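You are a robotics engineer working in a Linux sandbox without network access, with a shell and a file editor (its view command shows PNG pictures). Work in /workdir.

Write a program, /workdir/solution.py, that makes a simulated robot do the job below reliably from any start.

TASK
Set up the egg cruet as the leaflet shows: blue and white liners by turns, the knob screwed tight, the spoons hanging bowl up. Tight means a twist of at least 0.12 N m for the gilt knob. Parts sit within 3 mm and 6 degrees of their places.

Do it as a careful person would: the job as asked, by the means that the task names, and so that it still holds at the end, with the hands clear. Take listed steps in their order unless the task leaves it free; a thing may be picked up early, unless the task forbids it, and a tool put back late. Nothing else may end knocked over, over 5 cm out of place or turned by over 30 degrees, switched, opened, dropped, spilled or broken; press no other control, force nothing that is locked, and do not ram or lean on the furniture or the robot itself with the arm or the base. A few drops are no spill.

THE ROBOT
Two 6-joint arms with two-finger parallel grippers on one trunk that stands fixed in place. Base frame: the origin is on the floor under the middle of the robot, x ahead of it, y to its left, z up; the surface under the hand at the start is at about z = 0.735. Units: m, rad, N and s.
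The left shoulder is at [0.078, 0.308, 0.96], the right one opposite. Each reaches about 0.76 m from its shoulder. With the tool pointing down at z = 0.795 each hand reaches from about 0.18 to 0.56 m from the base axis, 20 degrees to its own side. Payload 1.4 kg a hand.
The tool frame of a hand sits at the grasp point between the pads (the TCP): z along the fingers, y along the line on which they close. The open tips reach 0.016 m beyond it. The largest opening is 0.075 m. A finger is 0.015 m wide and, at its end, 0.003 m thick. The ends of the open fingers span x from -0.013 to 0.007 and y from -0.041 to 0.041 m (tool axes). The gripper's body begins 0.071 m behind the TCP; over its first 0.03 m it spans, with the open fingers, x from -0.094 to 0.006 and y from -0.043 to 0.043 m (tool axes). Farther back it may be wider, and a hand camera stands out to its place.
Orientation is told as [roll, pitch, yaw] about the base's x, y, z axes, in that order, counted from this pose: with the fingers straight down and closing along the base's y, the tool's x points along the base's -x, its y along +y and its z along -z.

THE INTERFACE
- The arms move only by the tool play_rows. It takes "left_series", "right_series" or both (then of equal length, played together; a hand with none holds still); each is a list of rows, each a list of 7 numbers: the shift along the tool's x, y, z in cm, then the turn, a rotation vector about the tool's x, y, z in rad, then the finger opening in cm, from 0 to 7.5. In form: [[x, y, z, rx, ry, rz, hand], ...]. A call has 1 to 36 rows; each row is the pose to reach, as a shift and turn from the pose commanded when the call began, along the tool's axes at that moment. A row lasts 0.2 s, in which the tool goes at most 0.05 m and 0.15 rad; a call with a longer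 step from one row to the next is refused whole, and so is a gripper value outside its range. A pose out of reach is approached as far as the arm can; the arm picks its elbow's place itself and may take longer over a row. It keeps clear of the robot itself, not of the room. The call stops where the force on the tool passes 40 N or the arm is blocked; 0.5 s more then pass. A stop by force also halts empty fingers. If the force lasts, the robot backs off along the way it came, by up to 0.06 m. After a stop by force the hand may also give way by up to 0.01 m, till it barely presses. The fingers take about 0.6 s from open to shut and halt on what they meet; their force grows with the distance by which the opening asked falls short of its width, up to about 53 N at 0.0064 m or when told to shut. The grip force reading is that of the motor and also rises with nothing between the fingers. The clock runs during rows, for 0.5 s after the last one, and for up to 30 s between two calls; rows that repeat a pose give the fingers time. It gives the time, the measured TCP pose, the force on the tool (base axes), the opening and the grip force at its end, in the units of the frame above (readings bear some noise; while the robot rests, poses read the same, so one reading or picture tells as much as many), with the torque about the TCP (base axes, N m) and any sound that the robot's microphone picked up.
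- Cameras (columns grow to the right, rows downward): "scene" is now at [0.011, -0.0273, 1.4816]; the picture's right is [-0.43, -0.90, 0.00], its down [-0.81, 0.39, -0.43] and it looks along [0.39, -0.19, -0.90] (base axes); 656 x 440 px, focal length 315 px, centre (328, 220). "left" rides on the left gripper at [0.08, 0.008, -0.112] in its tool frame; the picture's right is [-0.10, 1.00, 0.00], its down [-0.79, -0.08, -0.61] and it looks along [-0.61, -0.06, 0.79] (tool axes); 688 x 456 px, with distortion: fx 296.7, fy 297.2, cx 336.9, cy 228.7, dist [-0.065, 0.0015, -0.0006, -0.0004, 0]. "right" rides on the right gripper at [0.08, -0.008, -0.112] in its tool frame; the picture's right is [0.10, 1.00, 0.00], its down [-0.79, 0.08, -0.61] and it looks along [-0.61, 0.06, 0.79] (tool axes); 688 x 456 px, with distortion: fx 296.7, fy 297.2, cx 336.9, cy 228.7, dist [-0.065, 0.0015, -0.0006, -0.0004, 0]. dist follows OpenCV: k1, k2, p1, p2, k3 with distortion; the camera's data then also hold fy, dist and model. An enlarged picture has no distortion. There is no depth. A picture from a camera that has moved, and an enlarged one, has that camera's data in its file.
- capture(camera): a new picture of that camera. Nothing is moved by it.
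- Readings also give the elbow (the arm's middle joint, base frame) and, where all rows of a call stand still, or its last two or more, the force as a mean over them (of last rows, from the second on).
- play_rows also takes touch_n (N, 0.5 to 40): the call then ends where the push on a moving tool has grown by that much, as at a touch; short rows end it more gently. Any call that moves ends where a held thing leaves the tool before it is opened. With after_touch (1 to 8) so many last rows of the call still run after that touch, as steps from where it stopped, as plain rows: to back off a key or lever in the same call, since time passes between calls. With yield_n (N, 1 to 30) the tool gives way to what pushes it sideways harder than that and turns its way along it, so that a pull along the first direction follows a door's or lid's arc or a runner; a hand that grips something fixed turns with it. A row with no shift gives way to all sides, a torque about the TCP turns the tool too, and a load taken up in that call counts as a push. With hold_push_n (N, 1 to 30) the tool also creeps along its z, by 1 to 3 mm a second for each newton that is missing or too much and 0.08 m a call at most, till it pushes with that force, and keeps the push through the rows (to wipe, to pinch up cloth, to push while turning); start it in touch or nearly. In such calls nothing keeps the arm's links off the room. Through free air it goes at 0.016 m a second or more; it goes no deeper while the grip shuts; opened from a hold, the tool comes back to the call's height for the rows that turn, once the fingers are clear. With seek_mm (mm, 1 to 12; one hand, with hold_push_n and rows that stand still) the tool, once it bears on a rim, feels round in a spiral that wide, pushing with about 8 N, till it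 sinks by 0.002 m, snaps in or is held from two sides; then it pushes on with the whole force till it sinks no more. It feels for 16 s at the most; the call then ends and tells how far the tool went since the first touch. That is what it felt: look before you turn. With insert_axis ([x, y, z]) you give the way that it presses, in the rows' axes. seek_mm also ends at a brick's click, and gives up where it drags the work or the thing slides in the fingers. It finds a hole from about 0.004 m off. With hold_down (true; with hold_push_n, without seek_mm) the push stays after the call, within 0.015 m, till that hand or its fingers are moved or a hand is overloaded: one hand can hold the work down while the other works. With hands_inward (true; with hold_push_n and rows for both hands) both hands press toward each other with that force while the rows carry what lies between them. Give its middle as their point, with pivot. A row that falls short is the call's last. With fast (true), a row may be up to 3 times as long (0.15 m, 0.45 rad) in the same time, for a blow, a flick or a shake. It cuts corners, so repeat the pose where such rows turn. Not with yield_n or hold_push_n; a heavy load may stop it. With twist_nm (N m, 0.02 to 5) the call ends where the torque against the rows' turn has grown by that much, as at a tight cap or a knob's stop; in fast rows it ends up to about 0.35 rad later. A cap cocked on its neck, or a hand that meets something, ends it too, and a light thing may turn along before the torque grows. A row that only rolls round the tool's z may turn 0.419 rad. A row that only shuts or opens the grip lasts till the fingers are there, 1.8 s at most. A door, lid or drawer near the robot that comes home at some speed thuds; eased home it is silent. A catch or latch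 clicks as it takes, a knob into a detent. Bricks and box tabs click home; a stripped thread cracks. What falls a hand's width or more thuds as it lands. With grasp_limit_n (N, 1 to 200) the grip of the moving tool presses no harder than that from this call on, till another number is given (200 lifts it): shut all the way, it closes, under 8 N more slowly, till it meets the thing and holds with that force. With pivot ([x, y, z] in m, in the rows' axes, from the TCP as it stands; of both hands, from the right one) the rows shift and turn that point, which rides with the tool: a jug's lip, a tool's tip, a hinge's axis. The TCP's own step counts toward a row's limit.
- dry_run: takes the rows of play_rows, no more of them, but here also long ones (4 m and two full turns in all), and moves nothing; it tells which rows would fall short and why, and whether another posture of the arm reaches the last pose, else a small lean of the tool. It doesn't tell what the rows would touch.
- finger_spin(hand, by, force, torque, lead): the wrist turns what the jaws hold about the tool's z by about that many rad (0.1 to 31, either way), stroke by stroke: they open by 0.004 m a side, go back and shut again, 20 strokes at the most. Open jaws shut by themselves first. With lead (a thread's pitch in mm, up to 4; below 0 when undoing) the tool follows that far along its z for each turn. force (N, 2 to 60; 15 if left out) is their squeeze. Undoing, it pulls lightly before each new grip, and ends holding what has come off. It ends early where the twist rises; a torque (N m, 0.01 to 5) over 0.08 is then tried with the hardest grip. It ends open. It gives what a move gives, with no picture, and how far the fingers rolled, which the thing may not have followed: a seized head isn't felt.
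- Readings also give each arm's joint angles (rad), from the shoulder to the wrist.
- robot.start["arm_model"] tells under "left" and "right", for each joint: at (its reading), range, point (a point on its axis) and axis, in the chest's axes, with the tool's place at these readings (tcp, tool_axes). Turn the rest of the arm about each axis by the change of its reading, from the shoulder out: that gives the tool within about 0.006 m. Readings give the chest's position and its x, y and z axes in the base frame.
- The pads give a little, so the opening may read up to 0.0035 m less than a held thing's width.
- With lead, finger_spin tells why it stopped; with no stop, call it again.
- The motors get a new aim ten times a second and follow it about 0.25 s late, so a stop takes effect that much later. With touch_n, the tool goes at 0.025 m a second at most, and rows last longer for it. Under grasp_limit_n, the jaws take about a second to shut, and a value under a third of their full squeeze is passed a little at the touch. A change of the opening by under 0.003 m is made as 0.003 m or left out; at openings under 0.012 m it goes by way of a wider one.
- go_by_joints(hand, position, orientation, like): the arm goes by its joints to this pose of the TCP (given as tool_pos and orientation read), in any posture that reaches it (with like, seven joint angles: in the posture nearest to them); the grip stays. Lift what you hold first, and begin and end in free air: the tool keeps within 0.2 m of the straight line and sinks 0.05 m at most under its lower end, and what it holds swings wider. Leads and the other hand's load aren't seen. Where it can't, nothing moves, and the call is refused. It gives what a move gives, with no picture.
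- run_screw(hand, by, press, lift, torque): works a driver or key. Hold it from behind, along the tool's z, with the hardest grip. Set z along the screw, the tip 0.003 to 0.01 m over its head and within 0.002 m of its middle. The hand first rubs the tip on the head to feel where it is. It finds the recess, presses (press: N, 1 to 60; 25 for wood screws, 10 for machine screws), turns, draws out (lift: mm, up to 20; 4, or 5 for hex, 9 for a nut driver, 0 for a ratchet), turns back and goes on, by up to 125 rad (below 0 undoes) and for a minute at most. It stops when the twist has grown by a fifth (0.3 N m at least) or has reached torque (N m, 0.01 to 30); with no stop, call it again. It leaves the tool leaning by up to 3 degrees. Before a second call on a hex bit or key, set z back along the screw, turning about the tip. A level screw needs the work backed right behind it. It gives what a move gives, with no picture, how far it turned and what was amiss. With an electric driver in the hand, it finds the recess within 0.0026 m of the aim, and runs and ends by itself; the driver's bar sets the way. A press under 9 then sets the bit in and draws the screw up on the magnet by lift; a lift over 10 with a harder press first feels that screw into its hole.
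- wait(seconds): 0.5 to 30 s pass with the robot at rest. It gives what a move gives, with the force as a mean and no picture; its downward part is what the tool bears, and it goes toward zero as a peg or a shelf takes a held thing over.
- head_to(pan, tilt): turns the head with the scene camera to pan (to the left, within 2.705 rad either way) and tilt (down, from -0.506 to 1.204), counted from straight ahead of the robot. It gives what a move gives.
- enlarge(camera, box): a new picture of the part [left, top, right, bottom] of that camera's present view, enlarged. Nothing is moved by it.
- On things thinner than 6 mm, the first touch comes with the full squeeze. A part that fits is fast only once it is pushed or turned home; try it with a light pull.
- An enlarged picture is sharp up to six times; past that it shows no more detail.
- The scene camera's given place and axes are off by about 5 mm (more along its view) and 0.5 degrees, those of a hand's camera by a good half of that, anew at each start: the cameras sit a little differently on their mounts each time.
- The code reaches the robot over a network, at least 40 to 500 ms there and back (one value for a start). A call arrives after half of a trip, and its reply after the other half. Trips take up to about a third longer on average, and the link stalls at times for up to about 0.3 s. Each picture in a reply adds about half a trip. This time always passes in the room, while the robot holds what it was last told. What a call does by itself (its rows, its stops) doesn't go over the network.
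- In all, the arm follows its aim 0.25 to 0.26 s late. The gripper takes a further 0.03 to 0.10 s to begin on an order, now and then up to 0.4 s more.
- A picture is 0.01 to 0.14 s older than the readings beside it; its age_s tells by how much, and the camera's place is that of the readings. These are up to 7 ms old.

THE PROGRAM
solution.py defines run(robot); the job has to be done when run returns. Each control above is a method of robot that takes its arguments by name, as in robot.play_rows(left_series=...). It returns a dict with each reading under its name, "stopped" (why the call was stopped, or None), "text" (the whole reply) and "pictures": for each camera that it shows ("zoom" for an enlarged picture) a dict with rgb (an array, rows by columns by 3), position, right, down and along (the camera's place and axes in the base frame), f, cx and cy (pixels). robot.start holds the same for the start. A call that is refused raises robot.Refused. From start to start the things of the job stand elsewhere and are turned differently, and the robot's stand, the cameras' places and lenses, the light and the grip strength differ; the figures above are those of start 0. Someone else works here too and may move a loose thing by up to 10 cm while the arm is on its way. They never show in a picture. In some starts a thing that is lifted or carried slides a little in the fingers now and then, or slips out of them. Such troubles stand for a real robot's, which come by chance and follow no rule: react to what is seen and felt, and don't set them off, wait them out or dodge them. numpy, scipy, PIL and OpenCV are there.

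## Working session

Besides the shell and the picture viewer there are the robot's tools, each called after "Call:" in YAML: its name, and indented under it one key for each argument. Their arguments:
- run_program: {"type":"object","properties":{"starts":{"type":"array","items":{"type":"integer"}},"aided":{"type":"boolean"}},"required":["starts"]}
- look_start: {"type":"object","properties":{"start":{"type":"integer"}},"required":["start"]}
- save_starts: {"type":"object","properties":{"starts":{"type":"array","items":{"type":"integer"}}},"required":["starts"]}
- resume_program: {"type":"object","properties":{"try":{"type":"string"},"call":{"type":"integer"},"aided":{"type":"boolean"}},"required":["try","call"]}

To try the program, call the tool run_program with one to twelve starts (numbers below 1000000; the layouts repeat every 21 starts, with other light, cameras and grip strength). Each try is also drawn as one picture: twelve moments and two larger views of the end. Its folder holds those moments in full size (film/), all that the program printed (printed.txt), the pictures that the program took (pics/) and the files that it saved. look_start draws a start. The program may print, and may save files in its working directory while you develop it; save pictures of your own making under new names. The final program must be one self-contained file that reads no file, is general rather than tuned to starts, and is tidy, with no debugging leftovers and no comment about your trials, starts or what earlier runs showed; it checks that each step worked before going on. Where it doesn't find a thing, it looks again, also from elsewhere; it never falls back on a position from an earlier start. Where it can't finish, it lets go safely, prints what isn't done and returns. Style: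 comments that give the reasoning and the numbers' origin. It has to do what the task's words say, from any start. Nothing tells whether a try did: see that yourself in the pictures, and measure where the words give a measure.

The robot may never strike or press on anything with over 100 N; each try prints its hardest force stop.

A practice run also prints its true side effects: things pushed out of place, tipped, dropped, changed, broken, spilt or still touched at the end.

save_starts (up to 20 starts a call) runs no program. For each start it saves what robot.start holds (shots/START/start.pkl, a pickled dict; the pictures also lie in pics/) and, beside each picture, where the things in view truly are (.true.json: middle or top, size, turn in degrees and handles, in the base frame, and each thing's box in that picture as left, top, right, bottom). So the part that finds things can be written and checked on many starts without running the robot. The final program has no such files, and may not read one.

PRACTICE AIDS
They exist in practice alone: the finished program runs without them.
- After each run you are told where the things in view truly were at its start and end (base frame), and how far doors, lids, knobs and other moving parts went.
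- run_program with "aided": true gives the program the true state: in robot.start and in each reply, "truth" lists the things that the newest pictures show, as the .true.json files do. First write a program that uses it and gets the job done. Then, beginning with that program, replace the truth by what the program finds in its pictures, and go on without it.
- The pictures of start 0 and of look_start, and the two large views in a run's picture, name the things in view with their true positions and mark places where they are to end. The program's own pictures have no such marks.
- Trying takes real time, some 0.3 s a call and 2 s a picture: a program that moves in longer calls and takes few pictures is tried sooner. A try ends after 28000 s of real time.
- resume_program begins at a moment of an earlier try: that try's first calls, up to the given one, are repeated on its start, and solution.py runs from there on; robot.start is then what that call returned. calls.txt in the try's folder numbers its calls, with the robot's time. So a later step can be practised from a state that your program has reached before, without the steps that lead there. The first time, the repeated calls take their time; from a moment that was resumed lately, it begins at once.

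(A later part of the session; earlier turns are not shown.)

```bash
cd /workdir; cat src/f_plan.py src/e_arm.py
```

```text
# ---------------------------------------------------------------- choosing hand and grip

PAD = np.array([-1, 0, 10]) * MM  # the middle of the pads' last 12 mm, in the tool frame
TIP_CORNERS = np.array([[-5, 0, 16], [7, 0, 16]]) * MM
WRIST = np.array([-44, 0, -220]) * MM
KNOB_WIDTH = 27 * MM  # across its head
JAW_PLAY = 14 * MM  # the jaws come down this much wider than the thing
HOVER = 35 * MM  # from this high over a grip the camera sees the whole thing, and no finger is near it

# A grip closes across the thing's axis. It is pitched against that axis and turned about it.
PITCHES = np.arange(-180, 180, 5) * DEG
TURNS = spun(np.arange(24) * 15 * DEG)

# What each of the TURNS costs, with one row for each way in which the thing can sit in the jaws.
ROUND = np.zeros((1, 24))
SIXFOLD = np.where(np.arange(24) % 4 == np.arange(4)[:, None], 0, np.inf)
# A spoon's bowl is held by its edges (rows 0 and 2) or, more firmly, by its faces. Those turn into
# line with the pads from 30 degrees off. The leaflet shows all hollows facing outward.
OFF_LINE = np.abs(wrap(np.arange(24) - 6 * np.arange(4)[:, None], 24))
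SPOON_TAKING = np.where(OFF_LINE <= [[0], [2], [0], [2]],
                        0.03 * OFF_LINE ** 2 + [[0.3], [0], [0.3], [0]], np.inf)
SPOON_SETTING = np.where(OFF_LINE == 0, 0, 0.7 + 0.03 * OFF_LINE)

# widths: between the pads, for each row; height: of PAD on the axis; lowest: the tips stay above it;
# squeeze: in N
Handling = namedtuple("Handling", "widths height lowest squeeze taking setting")
LINER_HANDLING = Handling([41.2 * MM], 30 * MM, 23 * MM, 20, ROUND, ROUND)
HANDLING = {
    CUP: Handling([45.2 * MM], 36 * MM, 0.0, 25, ROUND, ROUND),
    BLUE_LINER: LINER_HANDLING,
    WHITE_LINER: LINER_HANDLING,
    RING: Handling([28 * MM] * 4, 13 * MM, 8 * MM, 40, SIXFOLD, SIXFOLD),
    KNOB: Handling([41.2 * MM], 27 * MM, 0.0, 45, ROUND, ROUND),
    SPOON: Handling([22 * MM, 4.5 * MM] * 2, 95 * MM, 0.0, 25, SPOON_TAKING, SPOON_SETTING),
}

# The pitches (degrees) between which the camera sees a part's foot meet its seat: below them the
# fingers hide it, above them the view is too flat, or the tip of a spoon is out of the picture.
SEEN_FROM = {SPOON: (-17, 52), KNOB: (-7, 72)}

# Where a part is or is to go: its pose, how far it rises to come clear, and the seat if it is one.
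Place = namedtuple("Place", "pose entry seat")
# grip: the tool's pose in the thing's frame; end_cost: the part of the cost that falls on the place
Plan = namedtuple("Plan", "cost end_cost arm thing grip place")


def grip_at(shape, pitch):
    """The tool's pose on an upright thing, closing along its y and pitched about that line."""
    handling, R = HANDLING[shape], leaning(0, pitch)
    below = -((TIP_CORNERS - PAD) @ R[2]).min()
    return pose(max(handling.height, handling.lowest + below) * UP - R @ PAD, R)


@cache
def all_grips(shape):
    """By pitch and turn. After the pitches come two grips on the ends, for a thing that lies
    crosswise so far out that the fingers have to point at it."""
    grips = [grip_at(shape, pitch) for pitch in PITCHES]
    for way in (1, -1) if shape is not SPOON else ():
        R = leaning(0, np.pi / 2) @ turn(way * np.pi / 2 * UP)
        grips.append(pose(shape.cloud[:, 2].max() / 2 * UP - R @ PAD, R))
    return TURNS[None] @ np.array(grips)[:, None]


def pose_costs(arm, width, tools, entry, terrain, margin=3 * MM):
    """How good each tool pose is to come down to from above `entry`: inf if it can't be done. Far
    from things and from the end of reach is good, and so are level jaws and a straight wrist."""
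    costs = np.full(tools.shape[:-2], np.inf)
    fine = (np.abs(tools[..., 2, 1]) < 0.3) & (tools[..., 2, 2] < -0.35)
    if fine.any():
        raised = tools[fine]
        raised[:, 2, 3] += max(entry + 0.015, HOVER)
        (q, low), (_, high) = arm.chain.inverse(tools[fine]), arm.chain.inverse(raised)
        reserve = np.minimum(low, high)
        costs[fine] = (np.exp(-np.maximum(reserve, 0) / (8 * MM)) + 3 * raised[:, 2, 1] ** 2
                       + 0.6 * (1 + raised[:, 2, 2]) + 0.02 * q[:, 5] ** 2
                       + 0.05 * (q[:, 4] - np.pi / 2) ** 2 + np.where(reserve > margin, 0, np.inf))
    fine = np.isfinite(costs)
    if fine.any():
        room = terrain.room(tools[fine], hand_cloud(round((width + JAW_PLAY) / MM)))
        costs[fine] += np.where(room > max(margin, 0), 3 * crowding(room), np.inf)
    return costs


def grip_costs(arms, shape, place, terrain):
    """The cost of each grip on a thing at this place, by arm, pitch, row and turn."""
    tools, widths = place.pose @ all_grips(shape), HANDLING[shape].widths
    costs = {width: [pose_costs(arm, width, tools, place.entry, terrain) for arm in arms]
             for width in set(widths)}
    costs = np.stack([costs[width] for width in widths], 2)
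    if place.seat:
        grips = all_grips(shape)[:, 0]
        pitches = np.arctan2(grips[:, 0, 2], -grips[:, 2, 2])
        low, high = np.multiply(SEEN_FROM.get(shape, (-42, 67)), DEG)
        extreme = np.abs(2 * pitches - low - high) / (high - low)
        costs += np.where(extreme < 1, 0.7 * extreme ** 4, np.inf)[:, None, None]
    return costs


def move_costs(shape, starts, ends):
    """For each pair of places, given by their grip costs, the cost of the best grip for both."""
    starts, ends = ((np.array(costs) + extra).min(-1).reshape(len(costs), -1) for costs, extra
                    in ((starts, HANDLING[shape].taking), (ends, HANDLING[shape].setting)))
    return (starts[:, None] + ends).min(2)


def best_plan(arms, thing, start, end, place):
    handling = HANDLING[thing.shape]
    end = (end + handling.setting).min(-1)
    costs = start + handling.taking + end[..., None]
    arm, pitch, row, turn_ = np.unravel_index(np.argmin(costs), costs.shape)
    return Plan(costs.min(), end[arm, pitch, row], arms[arm], thing,
                all_grips(thing.shape)[pitch, turn_], place)


class Planner:
    """Finds the next move. Each move takes one part and sets it down, in one grip."""

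    DETOUR = 2.0  # what a second move costs: as much as passing 2 mm from a thing

    def __init__(self, scene, arms):
        self.scene, self.arms, self.random = scene, arms, np.random.default_rng(0)

    def terrain(self, *without):
        return Terrain([thing for thing in self.scene.things if thing not in without],
                       self.scene.middle[2])

    def terrain_for(self, arm):
        """All things, and the other hand."""
        hands = [Thing(hand_shape(60), other.tool) for other in self.arms if other is not arm]
        return Terrain(self.scene.things + hands, self.scene.middle[2])

    def terrain_at(self, T):
        """All but a part at T and what it is in or on, which the fingers are meant to come close to."""
        return self.terrain(*[thing for thing in self.scene.things
                              if flat(thing.pose[:3, 3] - T[:3, 3]) < 0.012])

    def place_of(self, thing):
        return Place(thing.pose, self.terrain(thing).depth(carry(thing.pose, thing.shape.cloud)), None)

    def places(self, seats):
        return [Place(self.scene.pose_on(seat), seat.entry, seat) for seat in seats]

    def spare_places(self, shape, tilt=LYING):
        """Ways to put the part down on the mat. The knob is too top-heavy to be stood up there."""
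        upright = [] if shape in (KNOB, SPOON) else [resting(shape, 0, 0)]
        lying = [] if shape is RING else [resting(shape, tilt, k * np.pi / 4) for k in range(8)]
        return [Place(shifted(T, spot), 0.0, None)
                for spot in self.scene.free_spots(5) for T in upright + lying]

    def costs_at(self, shape, place):
        terrain = self.terrain_at(place.pose)
        lowest = carry(place.pose, shape.cloud)[:, 2].min()  # beside the mat the table is lower
        terrain.floor = np.clip(lowest, terrain.floor + TABLE - MAT, terrain.floor)
        return grip_costs(self.arms, shape, place, terrain)

    def next_move(self, seats, whim):
        """Pairs the loose parts with the seats and picks a pair. `whim` is how much
        chance may weigh in, so that a move that has failed is not tried the same way for ever."""
        shapes, plans, stuck = dict.fromkeys(seat.shape for seat in seats), [], []
        loose = self.scene.loose(*shapes)  # one that has fallen onto the stand is in the way: it goes first
        loose = [thing for thing in loose if flat(thing.middle - self.scene.middle) < 0.11] or loose
        for shape in shapes:
            things = [thing for thing in loose if thing.shape is shape]
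            if not things:
                continue
            goals = self.places([seat for seat in seats if seat.shape is shape])
            starts = [self.costs_at(shape, self.place_of(thing)) for thing in things]
            for start in starts:
                start += whim * sum(self.random.random(size) for size in np.diag(start.shape).clip(1))
            ends = [self.costs_at(shape, goal) for goal in goals]
            costs = move_costs(shape, starts, ends)
            ways = [[flat(thing.middle - goal.pose[:3, 3]) ** 2 for goal in goals] for thing in things]
            for i, j in zip(*linear_sum_assignment(np.minimum(costs, 20) + ways)):
                plans.append(best_plan(self.arms, things[i], starts[i], ends[j], goals[j]))
                stuck.append((things[i], starts[i], ends))
        if not plans:
            raise NotFound(f"no {seats[0].shape.name} is to be seen")
        easy = [plan for plan in plans if plan.cost < 2 * self.DETOUR + 2 * whim]
        if easy:  # as the work goes on, parts get easier to take and seats harder to get at
            return min(easy, key=lambda plan: plan.cost - 2 * plan.end_cost)
        best = min(plans + [self.detour(*case) for case in stuck], key=lambda plan: plan.cost)
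        if not np.isfinite(best.cost):
            raise Trouble(f"no hand can bring the {best.thing.shape.name} to its place")
        return best

    def detour(self, thing, start, ends):
        """The first move of the best way by up to three stops on the mat, where the part can be
        taken anew: from another side or by the other hand."""
        shape, places, terrain = thing.shape, self.spare_places(thing.shape), self.terrain(thing)
        stops = [grip_costs(self.arms, shape, place, terrain) for place in places]
        between, rest = move_costs(shape, stops, stops), move_costs(shape, stops, ends).min(1)
        for _ in range(2):
            rest = np.minimum(rest, (between + rest).min(1) + self.DETOUR)
        costs = move_costs(shape, [start], stops)[0] + rest + self.DETOUR
        k = np.argmin(costs)
        return best_plan(self.arms, thing, start, stops[k], places[k])._replace(cost=costs[k])

    def stroke(self, knob):
        """The arm, the grip to begin with and the angle for turning the knob as far as may be in one
        go. A pitch of 10 degrees or so keeps the arm nearly still, and the camera off the cups."""
        costs = self.costs_at(KNOB, Place(knob.pose, 0.0, knob.seat))[:, :len(PITCHES), 0]
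        costs += ((PITCHES - 12 * DEG) / (20 * DEG))[:, None] ** 2
        for count in range(11, 2, -1):
            sums = sum(np.roll(costs, k, -1) for k in range(count))  # over so many turns, clockwise
            if np.isfinite(sums).any():
                arm, pitch, first = np.unravel_index(np.argmin(sums), sums.shape)
                return self.arms[arm], all_grips(KNOB)[pitch, first], (count - 1) * 15 * DEG
        raise Trouble("no hand can turn the knob")


# ---------------------------------------------------------------- keeping clear

class Terrain:
    """The heights of all things over a grid. Each counts as solid down to the table, so that
    whatever is clear of it at one height is clear all the way up."""

    CELL, LAYERS = 2 * MM, 14
    CORNER, SIZE = np.array([-0.2, -0.9]), (650, 900)

    def __init__(self, things, floor):
        self.floor = floor
        heights = np.zeros(self.SIZE, np.float32)
        for thing in things:
            points = carry(thing.pose, thing.shape.cloud)
            np.maximum.at(heights.ravel(), self.cells(points), np.float32(points[:, 2]))
        layers = []
        for k in range(self.LAYERS):  # crosses and squares by turns widen it evenly all round
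            form = cv2.MORPH_CROSS if k % 2 else cv2.MORPH_RECT
            heights = cv2.dilate(heights, cv2.getStructuringElement(form, (3, 3))) + self.CELL
            layers.append(heights.ravel())
        self.layers = np.stack(layers, 1)

    def cells(self, points):
        index = ((points[..., :2] - self.CORNER) / self.CELL).astype(int)
        return np.ravel_multi_index((index[..., 0], index[..., 1]), self.SIZE, mode="clip")

    def depth(self, points):
        """How far the points have to rise to be clear of all things."""
        return max(0.0, float(np.max(self.layers[self.cells(points), 0] - points[:, 2])))

    def room(self, poses, cloud):
        """For each pose of the cloud, its least distance from the things (up to 28 mm) and from the
        floor. What lies at or beyond the TCP is meant to come near the floor."""
        points = cloud @ poses[:, :3, :3].transpose(0, 2, 1) + poses[:, None, :3, 3]
        free = (points[..., 2:] > self.layers[self.cells(points)]).all(1).sum(1) * self.CELL
        above = points[..., 2] - self.floor + np.where(cloud[:, 2] > -0.012, 0.012, 0)
        return np.minimum(free, above.min(1))


@cache
def hand_cloud(millimetres):
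    """Points on the hand, closer together on the fingers, which pass nearest to things."""
    coarse, fine = (hand_shape(millimetres).surface(spacing) for spacing in (0.016, 0.006))
    return np.vstack([coarse, fine[fine[:, 2] > -0.035]])


def crowding(room):
    """The cost of passing this near to a thing: the hand's place is sure to a few mm only."""
    return np.exp(-room / (5 * MM))


# ---------------------------------------------------------------- one arm with its hand and camera

class Arm:
    """Moves one hand in the world's frame. The joints' readings are off by constant angles, and the
    camera sits a little askew; both are worked out from sightings of known points."""

    # Expected errors: six joints, the arm's footing (shift and tilt), the camera (shift and turn).
    ERRORS = np.r_[[0.04] * 6, [8 * MM] * 3, [0.005] * 3, [3 * MM] * 3, [0.005] * 3]
    TRAIL = np.array([2.8, 5.5, 2.0, 2.4, 3.3, 3.0]) * 1e-3  # rad: how far friction leaves each joint behind

    def __init__(self, robot, side):
        self.robot, self.side, start = robot, side, robot.start
        self.model = self.chain = Chain(start, side)
        self.lens, self.way = start["pictures"][side], 1 if side == "left" else -1
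        self.load, self.load_width = None, 0.0  # the thing in the fingers, posed in the tool frame
        self.read(start)
        self.aim, self.lead, self.opening = self.q, 0.0, min(self.width, 0.075)
        self.told_mount = self.mount = inv(self.model.forward(self.q)[0]) @ camera_of(self.lens)
        self.came_at = 0.0  # the time at the end of its last travel
        self.errors, self.sightings, self.seen_tcp = np.zeros(len(self.ERRORS)), [], None

    def read(self, reply):
        axes = Rotation.from_euler("xyz", reply[self.side + "_orientation"]).as_matrix()
        self.q = self.model.postures(pose(reply[self.side + "_tool_pos"], axes @ FINGERS_DOWN))[0][0]
        self.width, self.reply = reply[self.side + "_grip_width"], reply

    @property
    def tool(self):
        return self.chain.forward(self.q)[0]

    @property
    def aimed(self):
        return self.chain.forward(self.aim)[0]

    @property
    def solids(self):
        """What of the hand can hide things from its camera: the fingers."""
        return hand_shape(round(self.width / MM)).at(self.tool)[len(PALM):]

    # ------------------------------------------------------------ seeing and calibrating

    def look(self, points, margin=0.01):
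        """An enlargement of the hand camera's picture round the points."""
        seen = carry(inv(self.tool @ self.mount), points)
        slopes, spare = seen[:, :2] / seen[:, 2:], margin / seen[:, 2:]
        slopes = np.clip(np.vstack([slopes - spare, slopes + spare]), -1.2, 1.2)
        slopes *= 1 + self.lens["dist"][0] * np.sum(slopes ** 2, 1, keepdims=True)
        picture = enlargement(self.robot, self.side, self.lens, slopes)
        self.q = self.model.postures(camera_of(picture) @ inv(self.told_mount))[0][0]
        return View(picture, self.tool @ self.mount)

    def with_errors(self, errors):
        centre = pose(self.model.points[0])
        footing = centre @ nudged(np.eye(4), errors[6:12]) @ inv(centre)
        return Chain(self.robot.start, self.side, errors[:6], footing), nudged(self.told_mount, errors[12:])

    def calibrate(self, seen=(), true=(), spread=1.0 * MM):
        """Learns that the points which the camera now places at `seen` really lie at `true`."""
        for a, b in zip(seen, true):
            self.sightings.append((self.q, carry(inv(self.tool @ self.mount), a), b, spread))
        q, seen, true, spread = map(np.array, zip(*self.sightings))

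        def misses(scaled):
            chain, mount = self.with_errors(scaled * self.ERRORS)
            cameras = chain.forward(q) @ mount
            miss = (cameras[:, :3, :3] @ seen[..., None])[..., 0] + cameras[:, :3, 3] - true
            tcp = [] if self.seen_tcp is None else carry(mount, self.seen_tcp) / (0.1 * MM)
            return np.r_[(miss / spread[:, None]).ravel(), tcp, scaled]

        self.errors = self.ERRORS * least_squares(misses, self.errors / self.ERRORS, loss="soft_l1",
                                                  f_scale=2, max_nfev=30).x
        self.chain, self.mount = self.with_errors(self.errors)

    # ------------------------------------------------------------ moving

    def rows(self, postures):
        """The postures as the robot takes them: counted from the pose last commanded."""
        poses = inv(self.model.forward(self.aim + self.lead)[0]) @ self.model.forward(postures)
        openings = np.full(len(poses), self.opening)
        return np.c_[100 * poses[:, :3, 3], rotvec(poses[:, :3, :3]), 100 * openings].tolist()

    def play(self, postures, step, **options):
        """Plays a path of postures in rows of at most `step` (m), gently at both ends. Each joint is
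        led by as much as it trails through friction. Gives the reason of a stop."""
        postures = np.vstack([self.aim, postures])
        path = self.model.forward(postures)
        moves = np.array([difference(b, a) for a, b in zip(path, path[1:])])
        lengths = np.r_[0, np.cumsum(np.maximum(np.linalg.norm(moves[:, :3], axis=1) / step,
                                                np.linalg.norm(moves[:, 3:], axis=1) / 0.11) + 1e-9)]
        count = int(np.ceil(lengths[-1]))
        marks = np.r_[0.35, np.arange(1, count), count - 0.35, count] * lengths[-1] / count
        rows = np.transpose([np.interp(marks, lengths, joint) for joint in postures.T])
        for part in np.array_split(rows, -(-len(rows) // 36)):
            aim, lead, led = self.aim, self.lead, []
            for q in part:
                kept = np.exp(-np.abs(q - aim) / 0.003)
                aim, lead = q, kept * lead + (1 - kept) * self.TRAIL * np.sign(q - aim)
                led.append(aim + lead)
            self.read(self.robot.play_rows(**{self.side + "_series": self.rows(led)}, **options))
            short = "out of reach" in self.reply["text"]
            # After a stop or a row that has fallen short, the robot aims at where it is.
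            self.aim, self.lead = (self.q, 0.0) if self.reply["stopped"] or short else (aim, lead)
            if self.load and self.width < 0.4 * self.load_width:
                name, self.load = self.load.shape.name, None
                raise Trouble(f"the {name} has slipped out of the fingers")
            if short:
                raise Trouble(f"the {self.side} arm has not got as far as it should")
            if self.reply["stopped"]:
                break
        return self.reply["stopped"]

    def line(self, start, goal):
        """Postures along the straight way from one pose to another, as far as they are in reach."""
        change = difference(goal, start)
        count = int(max(np.linalg.norm(change[:3]) / 0.01, np.linalg.norm(change[3:]) / 0.08)) + 1
        return self.chain.inverse([nudged(start, change * (k + 1) / count) for k in range(count)])[0]

    def glide(self, goal, step=0.012, **options):
        return self.play(self.line(self.aimed, goal), step, **options)

    def sink(self, goal, step=0.008, **options):
        """A short move that makes up for the miss that the hand has now, as from a load's weight."""
        return self.glide(nudged(goal, difference(self.aimed, self.tool)), step, **options)

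    def jaws(self, opening, **options):
        self.opening = float(np.clip(opening, 0, 0.075))
        row = [0.0] * 6 + [self.opening * 100]
        self.read(self.robot.play_rows(**{self.side + "_series": [row]}, **options))

    def lower(self, goal):
        """Sinks to the goal or till something bears; gives the height that is left. The arm is soft
        (1 N per mm or less), so missing by a cm presses gently. Its friction may feel like a touch,
        so one stop does not count."""
        if self.sink(goal, 0.004, touch_n=18):
            self.sink(goal, 0.004, touch_n=18)
        return self.tool[2, 3] - goal[2, 3]

    def rise(self, height, step=0.008):
        """Goes straight up, and makes up for it if a load drags the hand down. A load that hardly comes
        along is held fast, as the knob is by its thread; it is let go before the stand gets dragged."""
        start, goal = self.tool, shifted(self.tool, height * UP)
        self.glide(goal, step)
        if self.load and (self.tool - start)[2, 3] < 0.3 * height:
            name, self.load = self.load.shape.name, None
            self.glide(start, step)
            raise Trouble(f"the {name} is held fast")
        if self.tool[2, 3] < goal[2, 3] - 5 * MM:
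            self.sink(goal, step)

    def swing(self, axis, grip, angles, **options):
        """Turns the hand, which has the pose `grip` in the frame `axis`, about that frame's z."""
        offset = difference(self.aimed, self.tool)
        path = [nudged(T, offset) for T in axis @ spun(angles) @ grip]
        return self.play(self.chain.inverse(path)[0], 0.01, **options)

    def route(self, goal, terrain):
        """Postures that go up, across by the joints, and down to the goal, as high as the things in
        between call for."""
        cloud = hand_cloud(round(max(self.width, self.opening) / MM))
        if self.load:
            cloud = np.vstack([cloud, carry(self.load.pose, self.load.shape.cloud[::15])])

        def column(T, rise):  # near the end of reach it bends, and may then come near to things
            postures = self.line(T, shifted(T, rise * UP))
            poses = self.chain.forward(postures)
            bent = flat(poses[:, :3, 3] - T[:3, 3]) > 3 * MM
            return rise, postures, terrain.room(poses, cloud)[bent].min(initial=1)

        ups, downs = ([column(T, rise) for rise in (0.0, 0.025, 0.055, 0.09, 0.13, 0.18)]
                      for T in (self.aimed, goal))
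        lowest, path = np.inf, None
        for (rise, up, up_room), (fall, down, down_room) in product(ups, downs[1:]):
            cost = 3 * (rise + fall)
            if cost < lowest:
                across = np.linspace(up[-1], down[-1], 30)
                rooms = terrain.room(self.chain.forward(across), cloud)
                least = min(rooms.min(), up_room, down_room)
                cost += 5 * crowding(rooms).mean() + 5 * crowding(least)
                if cost < lowest and least > 0:
                    lowest, path = cost, np.vstack([up, across, down[::-1], self.chain.inverse(goal)[0]])
        if path is None:
            raise Trouble(f"the {self.side} hand has no clear way")
        return path

    def sketch(self, goal, terrain):
        """A few postures along the route, as many as a dry run takes."""
        way = self.route(goal, terrain)
        return way[np.linspace(0, len(way) - 1, 16).astype(int)]

    def can_travel(self, goal, terrain):
        """Only the robot knows where the arm would meet its body."""
        with suppress(Trouble):
            reply = self.robot.dry_run(**{self.side + "_series": self.rows(self.sketch(goal, terrain))})
            return "fall short" not in reply["text"]
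        return False

    def travel(self, goal, terrain):
        stop = self.play(self.route(goal, terrain), 0.03)
        self.came_at = self.reply["time_s"]
        if stop:
            raise Trouble(f"the {self.side} hand was stopped on its way ({stop})")


def enlargement(robot, camera, lens, slopes):
    """The camera's picture enlarged round the given directions, but not past its sharpness."""
    size = np.array(lens["rgb"].shape[1::-1])
    pixels = np.clip(slopes * lens["f"] + [lens["cx"], lens["cy"]], 0, size)
    half = size / 2 * np.clip(np.max(np.ptp(pixels, axis=0) / size), 1 / 6, 1)
    middle = np.clip((pixels.min(0) + pixels.max(0)) / 2, half, size - half)
    corners = [int(round(v)) for v in (*(middle - half), *(middle + half))]
    return robot.enlarge(camera=camera, box=corners)["pictures"]["zoom"]
```

```bash
cd /workdir; ls runs | tr '\n' ' ' | cut -c1-900; echo; ls runs/002_start1 runs/002_start1/pics | head -40; ls shots | tr '\n' ' '; ls shots/0 shots/0/pics
```

```text
002_start1 003_start4 004_start4 005_start4 006_start4 007_start4 008_start0 008_start1 008_start11 008_start12 008_start14 008_start16 008_start17 008_start19 008_start2 008_start3 008_start5 008_start7 009_start0 009_start13 009_start16 009_start8 010_start4 011_start4 012_start4 013_start4 014_start4 015_start3 015_start4 016_start3 016_start4 017_start4 018_start4 019_start12 019_start14 019_start3 019_start4 020_start3 020_start4 021_start3 021_start4 022_start12 022_start14 022_start3 022_start4 023_start12 023_start14 023_start3 023_start4 024_start12 024_start14 024_start3 024_start4 025_start0 025_start1 025_start2 025_start5 026_start1 026_start2 026_start6 026_start8 027_start1 027_start6 027_start8 028_start1 028_start2 028_start6 028_start8 029_start10 029_start11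 029_start13 029_start16 029_start17 029_start19 029_start7 029_start9 030_start10 030_start11 030_start15 030_st

runs/002_start1:
pics

runs/002_start1/pics:
000_left.json
000_left.png
000_right.json
000_right.png
000_scene.json
000_scene.png
0 1 10 11 12 13 14 15 16 17 18 19 2 3 4 5 6 7 8 9 shots/0:
pics
start.pkl

shots/0/pics:
000_left.json
000_left.png
000_left.true.json
000_right.json
000_right.png
000_right.true.json
000_scene.json
000_scene.png
000_scene.true.json
```

```bash
cd /workdir; cat src/d_survey.py
```

```text
# ---------------------------------------------------------------- what stands where

class Thing:
    """host: the stand or the rack, if the thing is on it and moves with it; seat: its seat there."""

    def __init__(self, shape, T, host=None, seat=None):
        self.shape, self.pose, self.host, self.seat = shape, T, host, seat
        self.doubtful = self.inspected = False  # must a hand look at it from several sides, or has it?

    @property
    def middle(self):
        return carry(self.pose, self.shape.middle)


def solids(things, *without):
    return [piece for thing in things if thing not in without
            for piece in thing.shape.at(thing.pose)]


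LYING = 85 * DEG  # the tilt of a part on its side: all are wider toward the top than at the foot


def resting(shape, tilt, heading):
    """The shape on the level z = 0 with its middle over the origin, its top tipped to heading."""
    R = turn(heading * UP) @ turn([0, tilt, 0])
    cloud = shape.cloud @ R.T
    return pose(-np.r_[cloud[:, :2].mean(0), cloud[:, 2].min()], R)


@cache
def ways_to_rest(shape, fallen):
    """Poses to search for: upright or leaning (one side of the foot on the 8 mm step of the mat),
    or else fallen over."""
    headings = np.arange(16) * np.pi / 8
    if shape is RING:
        return [resting(shape, np.pi * fallen, yaw) for yaw in np.arange(6) * 10 * DEG]
    if shape is SPOON:
        return [resting(shape, LYING, a) for a in np.arange(48) * np.pi / 24 if fallen]
    lying = [resting(shape, LYING, a) for a in headings]
    if shape is KNOB:  # it hardly stands by itself; it lies on its side or on its dome
        lying += [resting(shape, 160 * DEG, a) for a in headings[::2]]
        return [] if fallen else [resting(shape, 0, 0)] + lying
    if fallen:
        return lying + [resting(shape, np.pi, 0)]
    return [resting(shape, 0, 0)] + [resting(shape, 16 * DEG, a) for a in headings[::4]]


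def has_colour(view, shape, T):
    """Edges alone cannot tell the two kinds of liner apart, nor a thing from a stray pattern."""
    points = BOWL_POINTS if shape is SPOON else shape.cloud
    r, g, b, gilt = view.colours(view.pixels(carry(T, points[::5]))[None])[0].T
    if shape in (KNOB, SPOON):  # gilt comes out at 0.06 to 0.11, and all else under 0.03
        return np.percentile(gilt, 35) > 0.04
    blue = np.median((b - (r + g) / 2) / (r + g + b + 45))
    return blue > 0.13 if shape is BLUE_LINER else blue < 0.1


def likely_places(view, shape, fallen, count, middle, half, may_be):
    """Up to `count` places within `half` of `middle` where the shape may be, best first. The area is
    cut into fields, since a thing shows other edges when it is seen from another side."""
    stride, half = 4 * MM, np.divide(half, [2, 4])
    shifts = lattice(stride, *(half + stride), 0)
    places, scores = [], []
    for field, T in product(half * list(product((-1, 1), (-3, -1, 1, 3))), ways_to_rest(shape, fallen)):
        T = shifted(T, middle + np.r_[field, 0])
        row = view.scan(shape, T, shifts, stride)
        for k in peaks_of(shifts, row, 10, 0.02):
            if may_be(shifted(T, shifts[k])):
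                places.append(np.r_[(carry(T, shape.middle) + shifts[k])[:2], middle[2]])
                scores.append(row[k])
    return [places[k] for k in peaks_of(np.array(places), scores, count, 0.02)]


def locate_resting(view, shape, fallen, place, others, tries=4):
    ways = [shifted(T, place) for T in ways_to_rest(shape, fallen)]
    lean = 0.05 if shape is KNOB else 0.15  # an outline without rims tells too little of it
    spread = doubt([0.01, 0.01, 0.004], [lean, lean, 0.15])  # 4 mm: on the mat or beside it
    return locate_part(view, shape, ways, (0.008, 0.008, 0), spread, others, tries)


def is_real(view, shape, T, others):
    """A stray pattern may match an outline. A part also has its colour, is largely in sight, and, unless
    gilt gives it away, has a clarity over 0.4, where patterns on cloth and wood stay under 0.25."""
    return (has_colour(view, shape, T) and view.covered(carry(T, shape.cloud[::20]), others).mean() < 0.6
            and (shape in (KNOB, SPOON) or view.clarity(shape, T, others) > 0.33))


def every_way(shape, point, tilts):
    """The shape with its middle at the point and its axis in all directions with these tilts (degrees)."""
    step = tilts[1] - tilts[0]
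    return [pose(point, turn(heading * UP) @ turn([0, tilt * DEG, 0])) @ pose(-shape.middle) for tilt in tilts
            for heading in np.linspace(-np.pi, np.pi, 2 + int(360 / step * np.sin(tilt * DEG)))[1:]]


def rough_poses(sights, shape, point, is_free):
    """Pairs of a merit and a pose for a part within 3 cm of the point, however it may be turned. The views
    may disagree by a stride. Of the knob the round head is found first, and then where its stem points."""
    if shape is KNOB:
        head = locate_from(sights, KNOB_HEAD, [pose(point - KNOB_HEAD.middle)], [0.03] * 3, doubt(0.01, 0.01))
        sights, head = tied(sights, KNOB_HEAD, head.pose, [5 * MM] * 3)
        for T in every_way(KNOB_HEAD, carry(head, KNOB_HEAD.middle), range(0, 181, 15)):
            yield sum(view.gilt_cover(carry(T, KNOB.cloud)) for view, _ in sights), T
        return
    stride = 3 * MM
    shifts = lattice(stride, *[11.5 * stride] * 3)
    free = is_free(shape, point + shifts)
    for T in every_way(shape, point, range(63, 118, 6) if shape is SPOON else range(0, 181, 15)):
        scores = [view.scan(shape, T, shifts, stride).reshape(23, 23, 23) for view, _ in sights]
        merits = free * sum(maximum_filter(score, 3) + 0.3 * score for score in scores).ravel()
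        yield merits.max(), shifted(T, shifts[np.argmax(merits)])


def rolled(sights, T):
    """The spoon at T, rolled about its stem till its bowl lies on the most gilt."""
    return max(T @ spun(np.arange(36) * 10 * DEG),
               key=lambda option: sum(view.gilt_cover(carry(option, BOWL_POINTS)) for view, _ in sights))


def locate_all_round(sights, shape, point, is_free):
    """Matches for a loose part near the point, in pictures from all round it. One picture would not tell
    toward from away."""
    for _, T in sorted(rough_poses(sights, shape, point, is_free), key=lambda pair: pair[0])[-5:]:
        for reach in (4 * MM, 2 * MM):
            agreeing, T = tied(sights, shape, T, [5 * MM] * 3)
            match = fit(agreeing, shape, T, reach, T, doubt(3 * MM, 0.1))
            T = rolled(agreeing, match.pose) if shape is SPOON else match.pose
        real = np.mean([is_real(view, shape, T, others) for view, others in agreeing]) >= 0.5
        if real and match.score > LIKELY and is_free(shape, carry(T, shape.middle)):
            yield match._replace(pose=T)


def locate_on_post(view, T, others):
    """The knob's head, which is on the post's axis, but the lower the farther it is screwed in."""
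    return locate(view, KNOB_HEAD, [T], (0, 0, 0.008), doubt([0.5 * MM, 0.5 * MM, 6 * MM], 0.015), others)


def locate_seated_ring(view, T, spoons, others):
    """The disc tells where the ring is. Its turn shows only in the small holes, of which few may be in
    sight, and in the spoons that hang in the rest; so these are searched for by themselves."""
    hiding, shifts = others + solids(spoons), lattice(0.4 * MM, 0.5 * MM, 0.5 * MM, 0)
    handles = Shape("spoons", [(HANDLE, inv(T) @ spoon.pose) for spoon in spoons])
    bowls = [piece for piece in solids(spoons) if piece[0] is BOWL]
    T = locate(view, RING_DISC, [T], [2 * MM] * 3, doubt(1 * MM, [0.01, 0.01, 0.001]), hiding).pose

    def score(option):
        holes = view.scan(RING_HOLES, option, shifts, 0.4 * MM, hiding + [(DISC, T)]).max()
        if not spoons:
            return holes
        return holes + view.scan(handles, option, shifts, 1.5 * MM, others + bowls + [(DISC, T)]).max()

    T = max(T @ spun(np.arange(-12, 12.1, 0.5) * DEG), key=score)
    return fit([(view, hiding)], RING, T, 0.8 * MM, T, doubt(1 * MM, [0.005, 0.005, 0.03]))


def locate_seated(view, shape, T, others):
    """Where a part is that should sit at T. One picture tells little of its distance, so the seat is
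    believed unless another pose matches clearly better. A spoon can't be caught askew: it hangs in its
    hole, turned in any way, or it has fallen."""
    if shape is SPOON:
        give = doubt(0.5 * MM, [0.03, 0.03, 0.2], lever=-mouth(shape))
        match = locate(view, shape, T @ spun(np.arange(24) * 15 * DEG), (1.5 * MM, 1.5 * MM, 0), give, others)
        return match._replace(score=match.score * has_colour(view, shape, match.pose))
    if shape is KNOB:
        shape, margin, firm = KNOB_HEAD, 0.25, locate_on_post(view, T, others)
    else:
        give = doubt([0.5 * MM, 0.5 * MM, 0.7 * MM], [0.02, 0.02, 0.1])
        margin, firm = 0.12, fit([(view, others)], shape, T, 2 * MM, T, give)
    leans = [nudged(T, np.r_[0, 0, 0, polar(12 * DEG, k * 60 * DEG)]) for k in range(6)]
    askew = locate(view, shape, leans + [T], (0.008, 0.008, 0.012), doubt(3 * MM, 0.1), others)
    return askew if askew.score > firm.score + margin else firm


def mouth(shape):
    """The point of a part that bears on its seat: a spoon's collar, or else the foot."""
    return 72 * MM * UP * (shape is SPOON)


def sits_on(shape, seat, T):
    """Is a part at T on a seat that would have it at `seat`? One that has caught on something is 6 mm
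    or more too high, or leans by 8 degrees or more; the limits lie between that and the pictures'
    own error. The knob sinks by 6 mm more as it is screwed in."""
    off = carry(inv(seat) @ T, mouth(shape)) - mouth(shape)
    lowest = -10 * MM if shape is KNOB else -3.5 * MM
    return flat(off) < 3.5 * MM and lowest < off[2] < 3.5 * MM and tilt_of(inv(seat) @ T) < 7 * DEG


TABLE_HALF = np.array([0.3, 0.5])  # the kit's spread round the stand, and 10 cm for what is moved
SURE = 0.5  # the least score of a true match where the place is unknown
LIKELY = 0.35  # and where the thing is expected


def least_score(shape):
    """For a part that has passed is_real. Gilt has a soft outline, but its colour is good proof."""
    return LIKELY if shape in (KNOB, SPOON) else 0.45


Survey = namedtuple("Survey", "table cruet things")  # two views, and the things that were in them


class Scene:
    """What the head's camera sees while both arms are out of its way. The world's frame is the
    base frame, set right by the few mm and tenths of a degree that make the stand level."""

    def __init__(self, robot):
        self.robot, self.correction = robot, np.eye(4)
        self.things = [Thing(DECK, np.eye(4))]
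        self.mirages = []  # what the head took for parts, but a hand did not find
        self.stand = self.rack = self.lens = None
        self.last = None  # the last survey in which no part was lost
        self.traces = []  # points where lost parts may have come to rest, the likeliest first
        self.play = 0.0  # how far the ring is turned on its post, where it has a few degrees of play
        self.in_hand = []  # the shapes being held
        self.middle = np.array([0.42, 0, 0.735 - TABLE + MAT])  # of the mat, once the stand is found

    def face(self, pan):
        self.robot.head_to(pan=pan, tilt=1.05)  # from the deck's edge to beyond the arms' reach
        self.lens = self.robot.capture(camera="scene")["pictures"]["scene"]
        return self.view(self.lens)

    def view(self, picture):
        return View(picture, camera_of(picture) @ self.correction)

    def enlarged(self, points):
        seen = carry(inv(camera_of(self.lens) @ self.correction), points)
        return enlargement(self.robot, "scene", self.lens, seen[:, :2] / seen[:, 2:])

    def close_view(self, points):
        return self.view(self.enlarged(points))

    def table_view(self):
        corners = self.middle + np.array(box((-0.25, 0.35), (-0.2, 0.2), (0,)))
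        return self.view(mosaic([self.enlarged(corners + [0, y, 0]) for y in (-0.31, 0, 0.31)]))

    def find_fixtures(self):
        """The stand, the leaflet and the rack with its spoons."""
        for pan in (0.0, 0.35, -0.35):
            view = self.face(pan)
            guesses = pose(self.middle - MAT * UP) @ spun(np.arange(-30, 30, 6) * DEG)
            loose = doubt(0.02, [0.02, 0.02, 0.1])
            rough = locate(view, STAND, guesses, (0.2, 0.36, 0), loose, tries=5).pose
            ray = unit(rough[:3, 3] - view.camera[:3, 3])  # the small picture tells distance to 2 cm only
            guesses = [pose(rough[:3, 3] + far * MM * ray, turn(yaw * DEG * UP))
                       for far, yaw in product(range(-24, 25, 6), range(-30, 30, 3))]
            closer = self.close_view(around(rough, 0.12))
            stand = locate(closer, STAND, guesses, (0.006, 0.006, 0), loose, tries=6)
            if stand.score > 0.6:
                break
        else:
            raise Trouble("the stand is nowhere to be seen")
        level = pose(stand.pose[:3, 3], turn(wrap(yaw_of(stand.pose), 60 * DEG) * UP))
        askew = pose(stand.pose[:3, 3], turn(yaw_of(stand.pose) * UP)) @ inv(stand.pose)
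        self.correction = inv(view.camera) @ askew @ view.camera
        self.stand, self.middle = Thing(STAND, level), level[:3, 3] + MAT * UP
        leaflet = locate(self.view(self.lens), LEAFLET,
                         pose(level[:3, 3] + [0.35, 0, TABLE]) @ spun(np.arange(-24, 25, 3) * DEG),
                         (0.12, 0.3, 0), doubt([0.02, 0.02, 0.003], [0.01, 0.05, 0.1]))
        self.things += [self.stand] + [Thing(LEAFLET, leaflet.pose)] * (leaflet.score > SURE)
        rack = locate(self.table_view(), FULL_RACK,
                      pose(self.middle + [0.08, 0, 0]) @ spun(np.arange(-15, 16, 2.5) * DEG),
                      (0.16, 0.36, 0), doubt([0.02, 0.02, 0.001], [0.003, 0.003, 0.1]), tries=5)
        if rack.score < SURE:
            raise Trouble("the rack with the spoons is nowhere to be seen")
        self.rack = Thing(RACK, rack.pose)
        self.things += [self.rack] + [Thing(SPOON, rack.pose @ slot, self.rack) for slot in SLOT_PLACES]

    # ------------------------------------------------------------ the state of the job

    def loose(self, *shapes):
        return [thing for thing in self.things if thing.shape in shapes and not thing.seat]

    def seated(self, shape):
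        return [thing for thing in self.things if thing.shape is shape and thing.seat]

    def open_seats(self, seats):
        return [seat for seat in seats if not any(thing.seat is seat for thing in self.things)]

    def missing(self):
        return KIT - Counter(thing.shape for thing in self.things) - Counter(self.in_hand)

    def pose_on(self, seat):
        return self.stand.pose @ spun(self.play * (seat.shape in (RING, SPOON)))[0] @ seat.place

    def turn_ring(self, T):
        """Notes the turn of a ring that is seen at T; the spoons go with it."""
        play = wrap(yaw_of(inv(self.stand.pose) @ T), 60 * DEG)
        motion, self.play = self.stand.pose @ spun(play - self.play)[0] @ inv(self.stand.pose), play
        for thing in self.seated(RING) + self.seated(SPOON):
            thing.pose = motion @ thing.pose

    def whole(self, host):
        """The host and what is on it as one shape, and the solids of all else."""
        own = [thing for thing in self.things if host in (thing, thing.host)]
        pieces = [(solid, inv(host.pose) @ T) for solid, T in solids(own)]
        return Shape(host.shape.name, pieces), solids(self.things, *own)

    def enter(self, seat, T):
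        """Notes a part that is seen at T, on or by its seat. Tells whether it sits."""
        thing = Thing(seat.shape, T)
        if sits_on(seat.shape, self.pose_on(seat), T):
            if seat.shape is RING:
                self.turn_ring(T)
            thing = Thing(seat.shape, aligned(self.pose_on(seat), T), self.stand, seat)
            if seat.shape is KNOB:
                thing.pose[2, 3] = T[2, 3]
        thing.doubtful = tilt_of(T) > 20 * DEG
        self.things.append(thing)
        return thing.seat is seat

    # ------------------------------------------------------------ looking over the table

    def survey(self):
        """Checks that each thing is still where it was, and searches for the parts that aren't."""
        table, cruet = self.table_view(), self.close_view(around(self.stand.pose, 0.12))
        self.track(self.rack, table, table)
        if self.track(self.stand, cruet, table):
            cruet = self.close_view(around(self.stand.pose, 0.12))
        if self.last:
            self.check(table, cruet)
            self.search_seats(cruet)
            self.search_rack()
        rounds = 1 if self.last else 2  # later on, traces show a faint part sooner than a second round
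        self.search(table, self.close_view, self.middle + [0.05, 0, -3 * MM], TABLE_HALF, rounds)
        if self.last and self.missing():
            self.traces = self.trace(table)
        else:
            self.last, self.traces, self.mirages = Survey(table, cruet, list(self.things)), [], []

    def check(self, table, cruet):
        """Forgets the parts whose outline has faded since the last survey. Of the seated ones only liners
        and empty cups can be knocked off; the rest hang deep in their seats."""
        liners = self.seated(BLUE_LINER) + self.seated(WHITE_LINER)
        cups = [cup for cup in self.seated(CUP)
                if all(flat(cup.middle - liner.middle) > 0.02 for liner in liners)]
        for thing in self.loose(*KIT) + liners + cups:
            now, then = (cruet, self.last.cruet) if thing.seat else (table, self.last.table)
            shape, T, others = thing.shape, thing.pose, solids(self.things, thing)
            if thing in self.last.things and now.has_changed(then, shape, T):
                new, old = (locate(view, shape, [T], (3 * MM, 3 * MM, 0), doubt(1 * MM, 0.03), others).score
                            for view in (now, then))
                if new < 0.7 * old:
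                    self.things.remove(thing)

    def trace(self, table):
        """A lost part lies where new edges have come into the picture, unless a known part has come there;
        or else it has never left its place."""
        cell, level = 1.5 * MM, self.middle + 0.025 * UP
        xs, ys = np.meshgrid(np.arange(-0.2, 0.35, cell), np.arange(-0.55, 0.55, cell))
        grid = level + np.dstack([xs, ys, 0 * xs])
        colours = table.colours(table.pixels(grid))[..., :3]
        contrast = cv2.morphologyEx(colours, cv2.MORPH_GRADIENT, np.ones((3, 3))).max(2)
        contrast /= colours.mean(2) + 20
        news = np.float32(table.differs(self.last.table, grid) * np.clip(2 * contrast - 0.4, 0, 1))
        for thing in self.things:
            if thing not in self.last.things:
                outline = table.on_level(table.pixels(carry(thing.pose, thing.shape.cloud)), level[2])
                news[cKDTree(outline).query(grid, distance_upper_bound=4 * MM)[0] < 1] = 0
        merits, points = cv2.GaussianBlur(news, (0, 0), 0.015 / cell).ravel(), grid.reshape(-1, 3)
        unmoved = [thing.middle for thing in self.last.things
                   if thing not in self.things and thing.shape in self.missing()
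                   and not table.has_changed(self.last.table, thing.shape, thing.pose)]
        return unmoved + list(points[peaks_of(points, merits - 0.04, 4, 0.05)])

    def track(self, host, view, table):
        """Follows the stand or the rack if it has been pushed. Tells whether it went far."""
        shape, others = self.whole(host)
        level = doubt([0.01, 0.01, 0.3 * MM], [0.002, 0.002, 0.1])
        match = locate(view, shape, host.pose @ spun(np.arange(-9, 10, 3) * DEG), (0.006, 0.006, 0),
                       level, others)
        if match.score < SURE:
            match = max(match, locate(table, shape, host.pose @ spun(np.arange(-27, 28, 3) * DEG),
                                      (0.12, 0.12, 0), level, tries=5), key=lambda m: m.score)
        if match.score < LIKELY:
            return False
        way = flat(match.pose[:3, 3] - host.pose[:3, 3])
        if way > 1.5 * MM or abs(yaw_of(inv(host.pose) @ match.pose)) > 1.5 * DEG:
            motion = match.pose @ inv(host.pose)
            for thing in self.things:
                if host in (thing, thing.host):
                    thing.pose = motion @ thing.pose
        return way > 0.02

    def search(self, view, closer, middle, half, rounds, others=()):
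        """Searches the table round `middle` for the missing parts, in up to three rounds: for plain ones,
        then among many more places for faint or half hidden ones, then for fallen ones where the head does
        not see. `closer` takes a closer look at each likely place. The best matches that don't overlap are
        kept."""

        def may_be(T):
            point = carry(T, shape.middle)
            if not (is_free(shape, point) and flat(point - self.middle) > PLATE.radius):
                return False
            return has_colour(view, shape, T) and (
                not fallen or self.last.table.covered(carry(T, shape.cloud[::40]), hiding).mean() > 0.3)

        for fallen, spare, margin in ((False, 3, 0.2), (False, 14, 0.0), (True, 3, 0.0))[:rounds]:
            hiding, is_free = solids(self.things) + list(others), self.free_test(self.mirages)
            leads, found = [], []
            for shape, count in self.missing().items():
                for place in likely_places(view, shape, fallen, count + spare, middle, half, may_be):
                    rough = locate_resting(view, shape, fallen, place, hiding, tries=2)
                    if rough.score > 0.3 and is_free(shape, carry(rough.pose, shape.middle)):
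                        leads.append((place, shape))
            while leads:
                centre = leads[0][0]
                near = closer(around(pose(centre), 0.07))
                for place, shape in [lead for lead in leads if flat(lead[0] - centre) <= 0.02]:
                    match = locate_resting(near, shape, fallen, place, hiding)
                    if match.score > least_score(shape) + margin and is_real(near, shape, match.pose, hiding):
                        found.append((match.score, Thing(shape, match.pose)))
                leads = [lead for lead in leads if flat(lead[0] - centre) > 0.02]
            for _, thing in sorted(found, key=lambda pair: -pair[0]):
                if thing.shape in self.missing() and self.free_test()(thing.shape, thing.middle):
                    odd = not margin or tilt_of(thing.pose) > 8 * DEG
                    thing.doubtful = thing.shape is KNOB or bool(self.last and odd)
                    self.things.append(thing)

    def search_seats(self, cruet):
        """A part that was lost at its seat may be on it after all."""
        for seat in self.open_seats(SEATS):
            T = self.pose_on(seat)
            if seat.shape in self.missing() and cruet.has_changed(self.last.cruet, seat.shape, T):
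                match = locate_seated(cruet, seat.shape, T, solids(self.things))
                if (match.score > least_score(seat.shape) and sits_on(seat.shape, T, match.pose)
                        and has_colour(cruet, seat.shape, match.pose)):
                    self.enter(seat, match.pose)

    def search_rack(self):
        """A spoon that was lost may have dropped back into the rack."""
        for T in self.rack.pose @ np.array(SLOT_PLACES):
            if SPOON in self.missing() and self.free_test()(SPOON, carry(T, SPOON.middle)):
                view = self.close_view(around(shifted(T, 0.05 * UP), 0.07))
                match = locate_seated(view, SPOON, T, solids(self.things))
                if match.score > LIKELY:
                    self.things.append(Thing(SPOON, aligned(T, match.pose), self.rack))

    def free_test(self, more=()):
        """Two things can't be in one place. Gives a test of whether a part may have its middle at a
        point; it may lie on the stand's plate, though."""
        clouds = [carry(thing.pose, thing.shape.cloud[::9]) for thing in (*self.things, *more)]
        plate = self.things.index(self.stand)
        clouds[plate] = clouds[plate][clouds[plate][:, 2] > self.stand.pose[2, 3] + 3 * MM]
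        tree = cKDTree(np.vstack(clouds))
        thin = {RING: 6 * MM, SPOON: 6 * MM}  # the others reach 16 mm or more round their middles
        return lambda shape, at: tree.query(at, distance_upper_bound=0.02)[0] > thin.get(shape, 16 * MM)

    def free_spots(self, count):
        """Places on the mat (0.28 x 0.72 m round the stand) that are far from all things."""
        spots = self.middle + lattice(0.02, 0.101, 0.321, 0)
        taken = np.vstack([carry(thing.pose, thing.shape.cloud[::9]) for thing in self.things])
        room = cKDTree(taken[:, :2]).query(spots[:, :2])[0]
        return spots[peaks_of(spots, np.minimum(room, 0.08) - 0.02 * flat(spots - self.middle),
                              count, 0.09)]


def around(T, radius):
    """Points that frame a picture of what stands at T."""
    return T[:3, 3] + polar(radius, np.arange(12) * 30 * DEG, 0.02)
```

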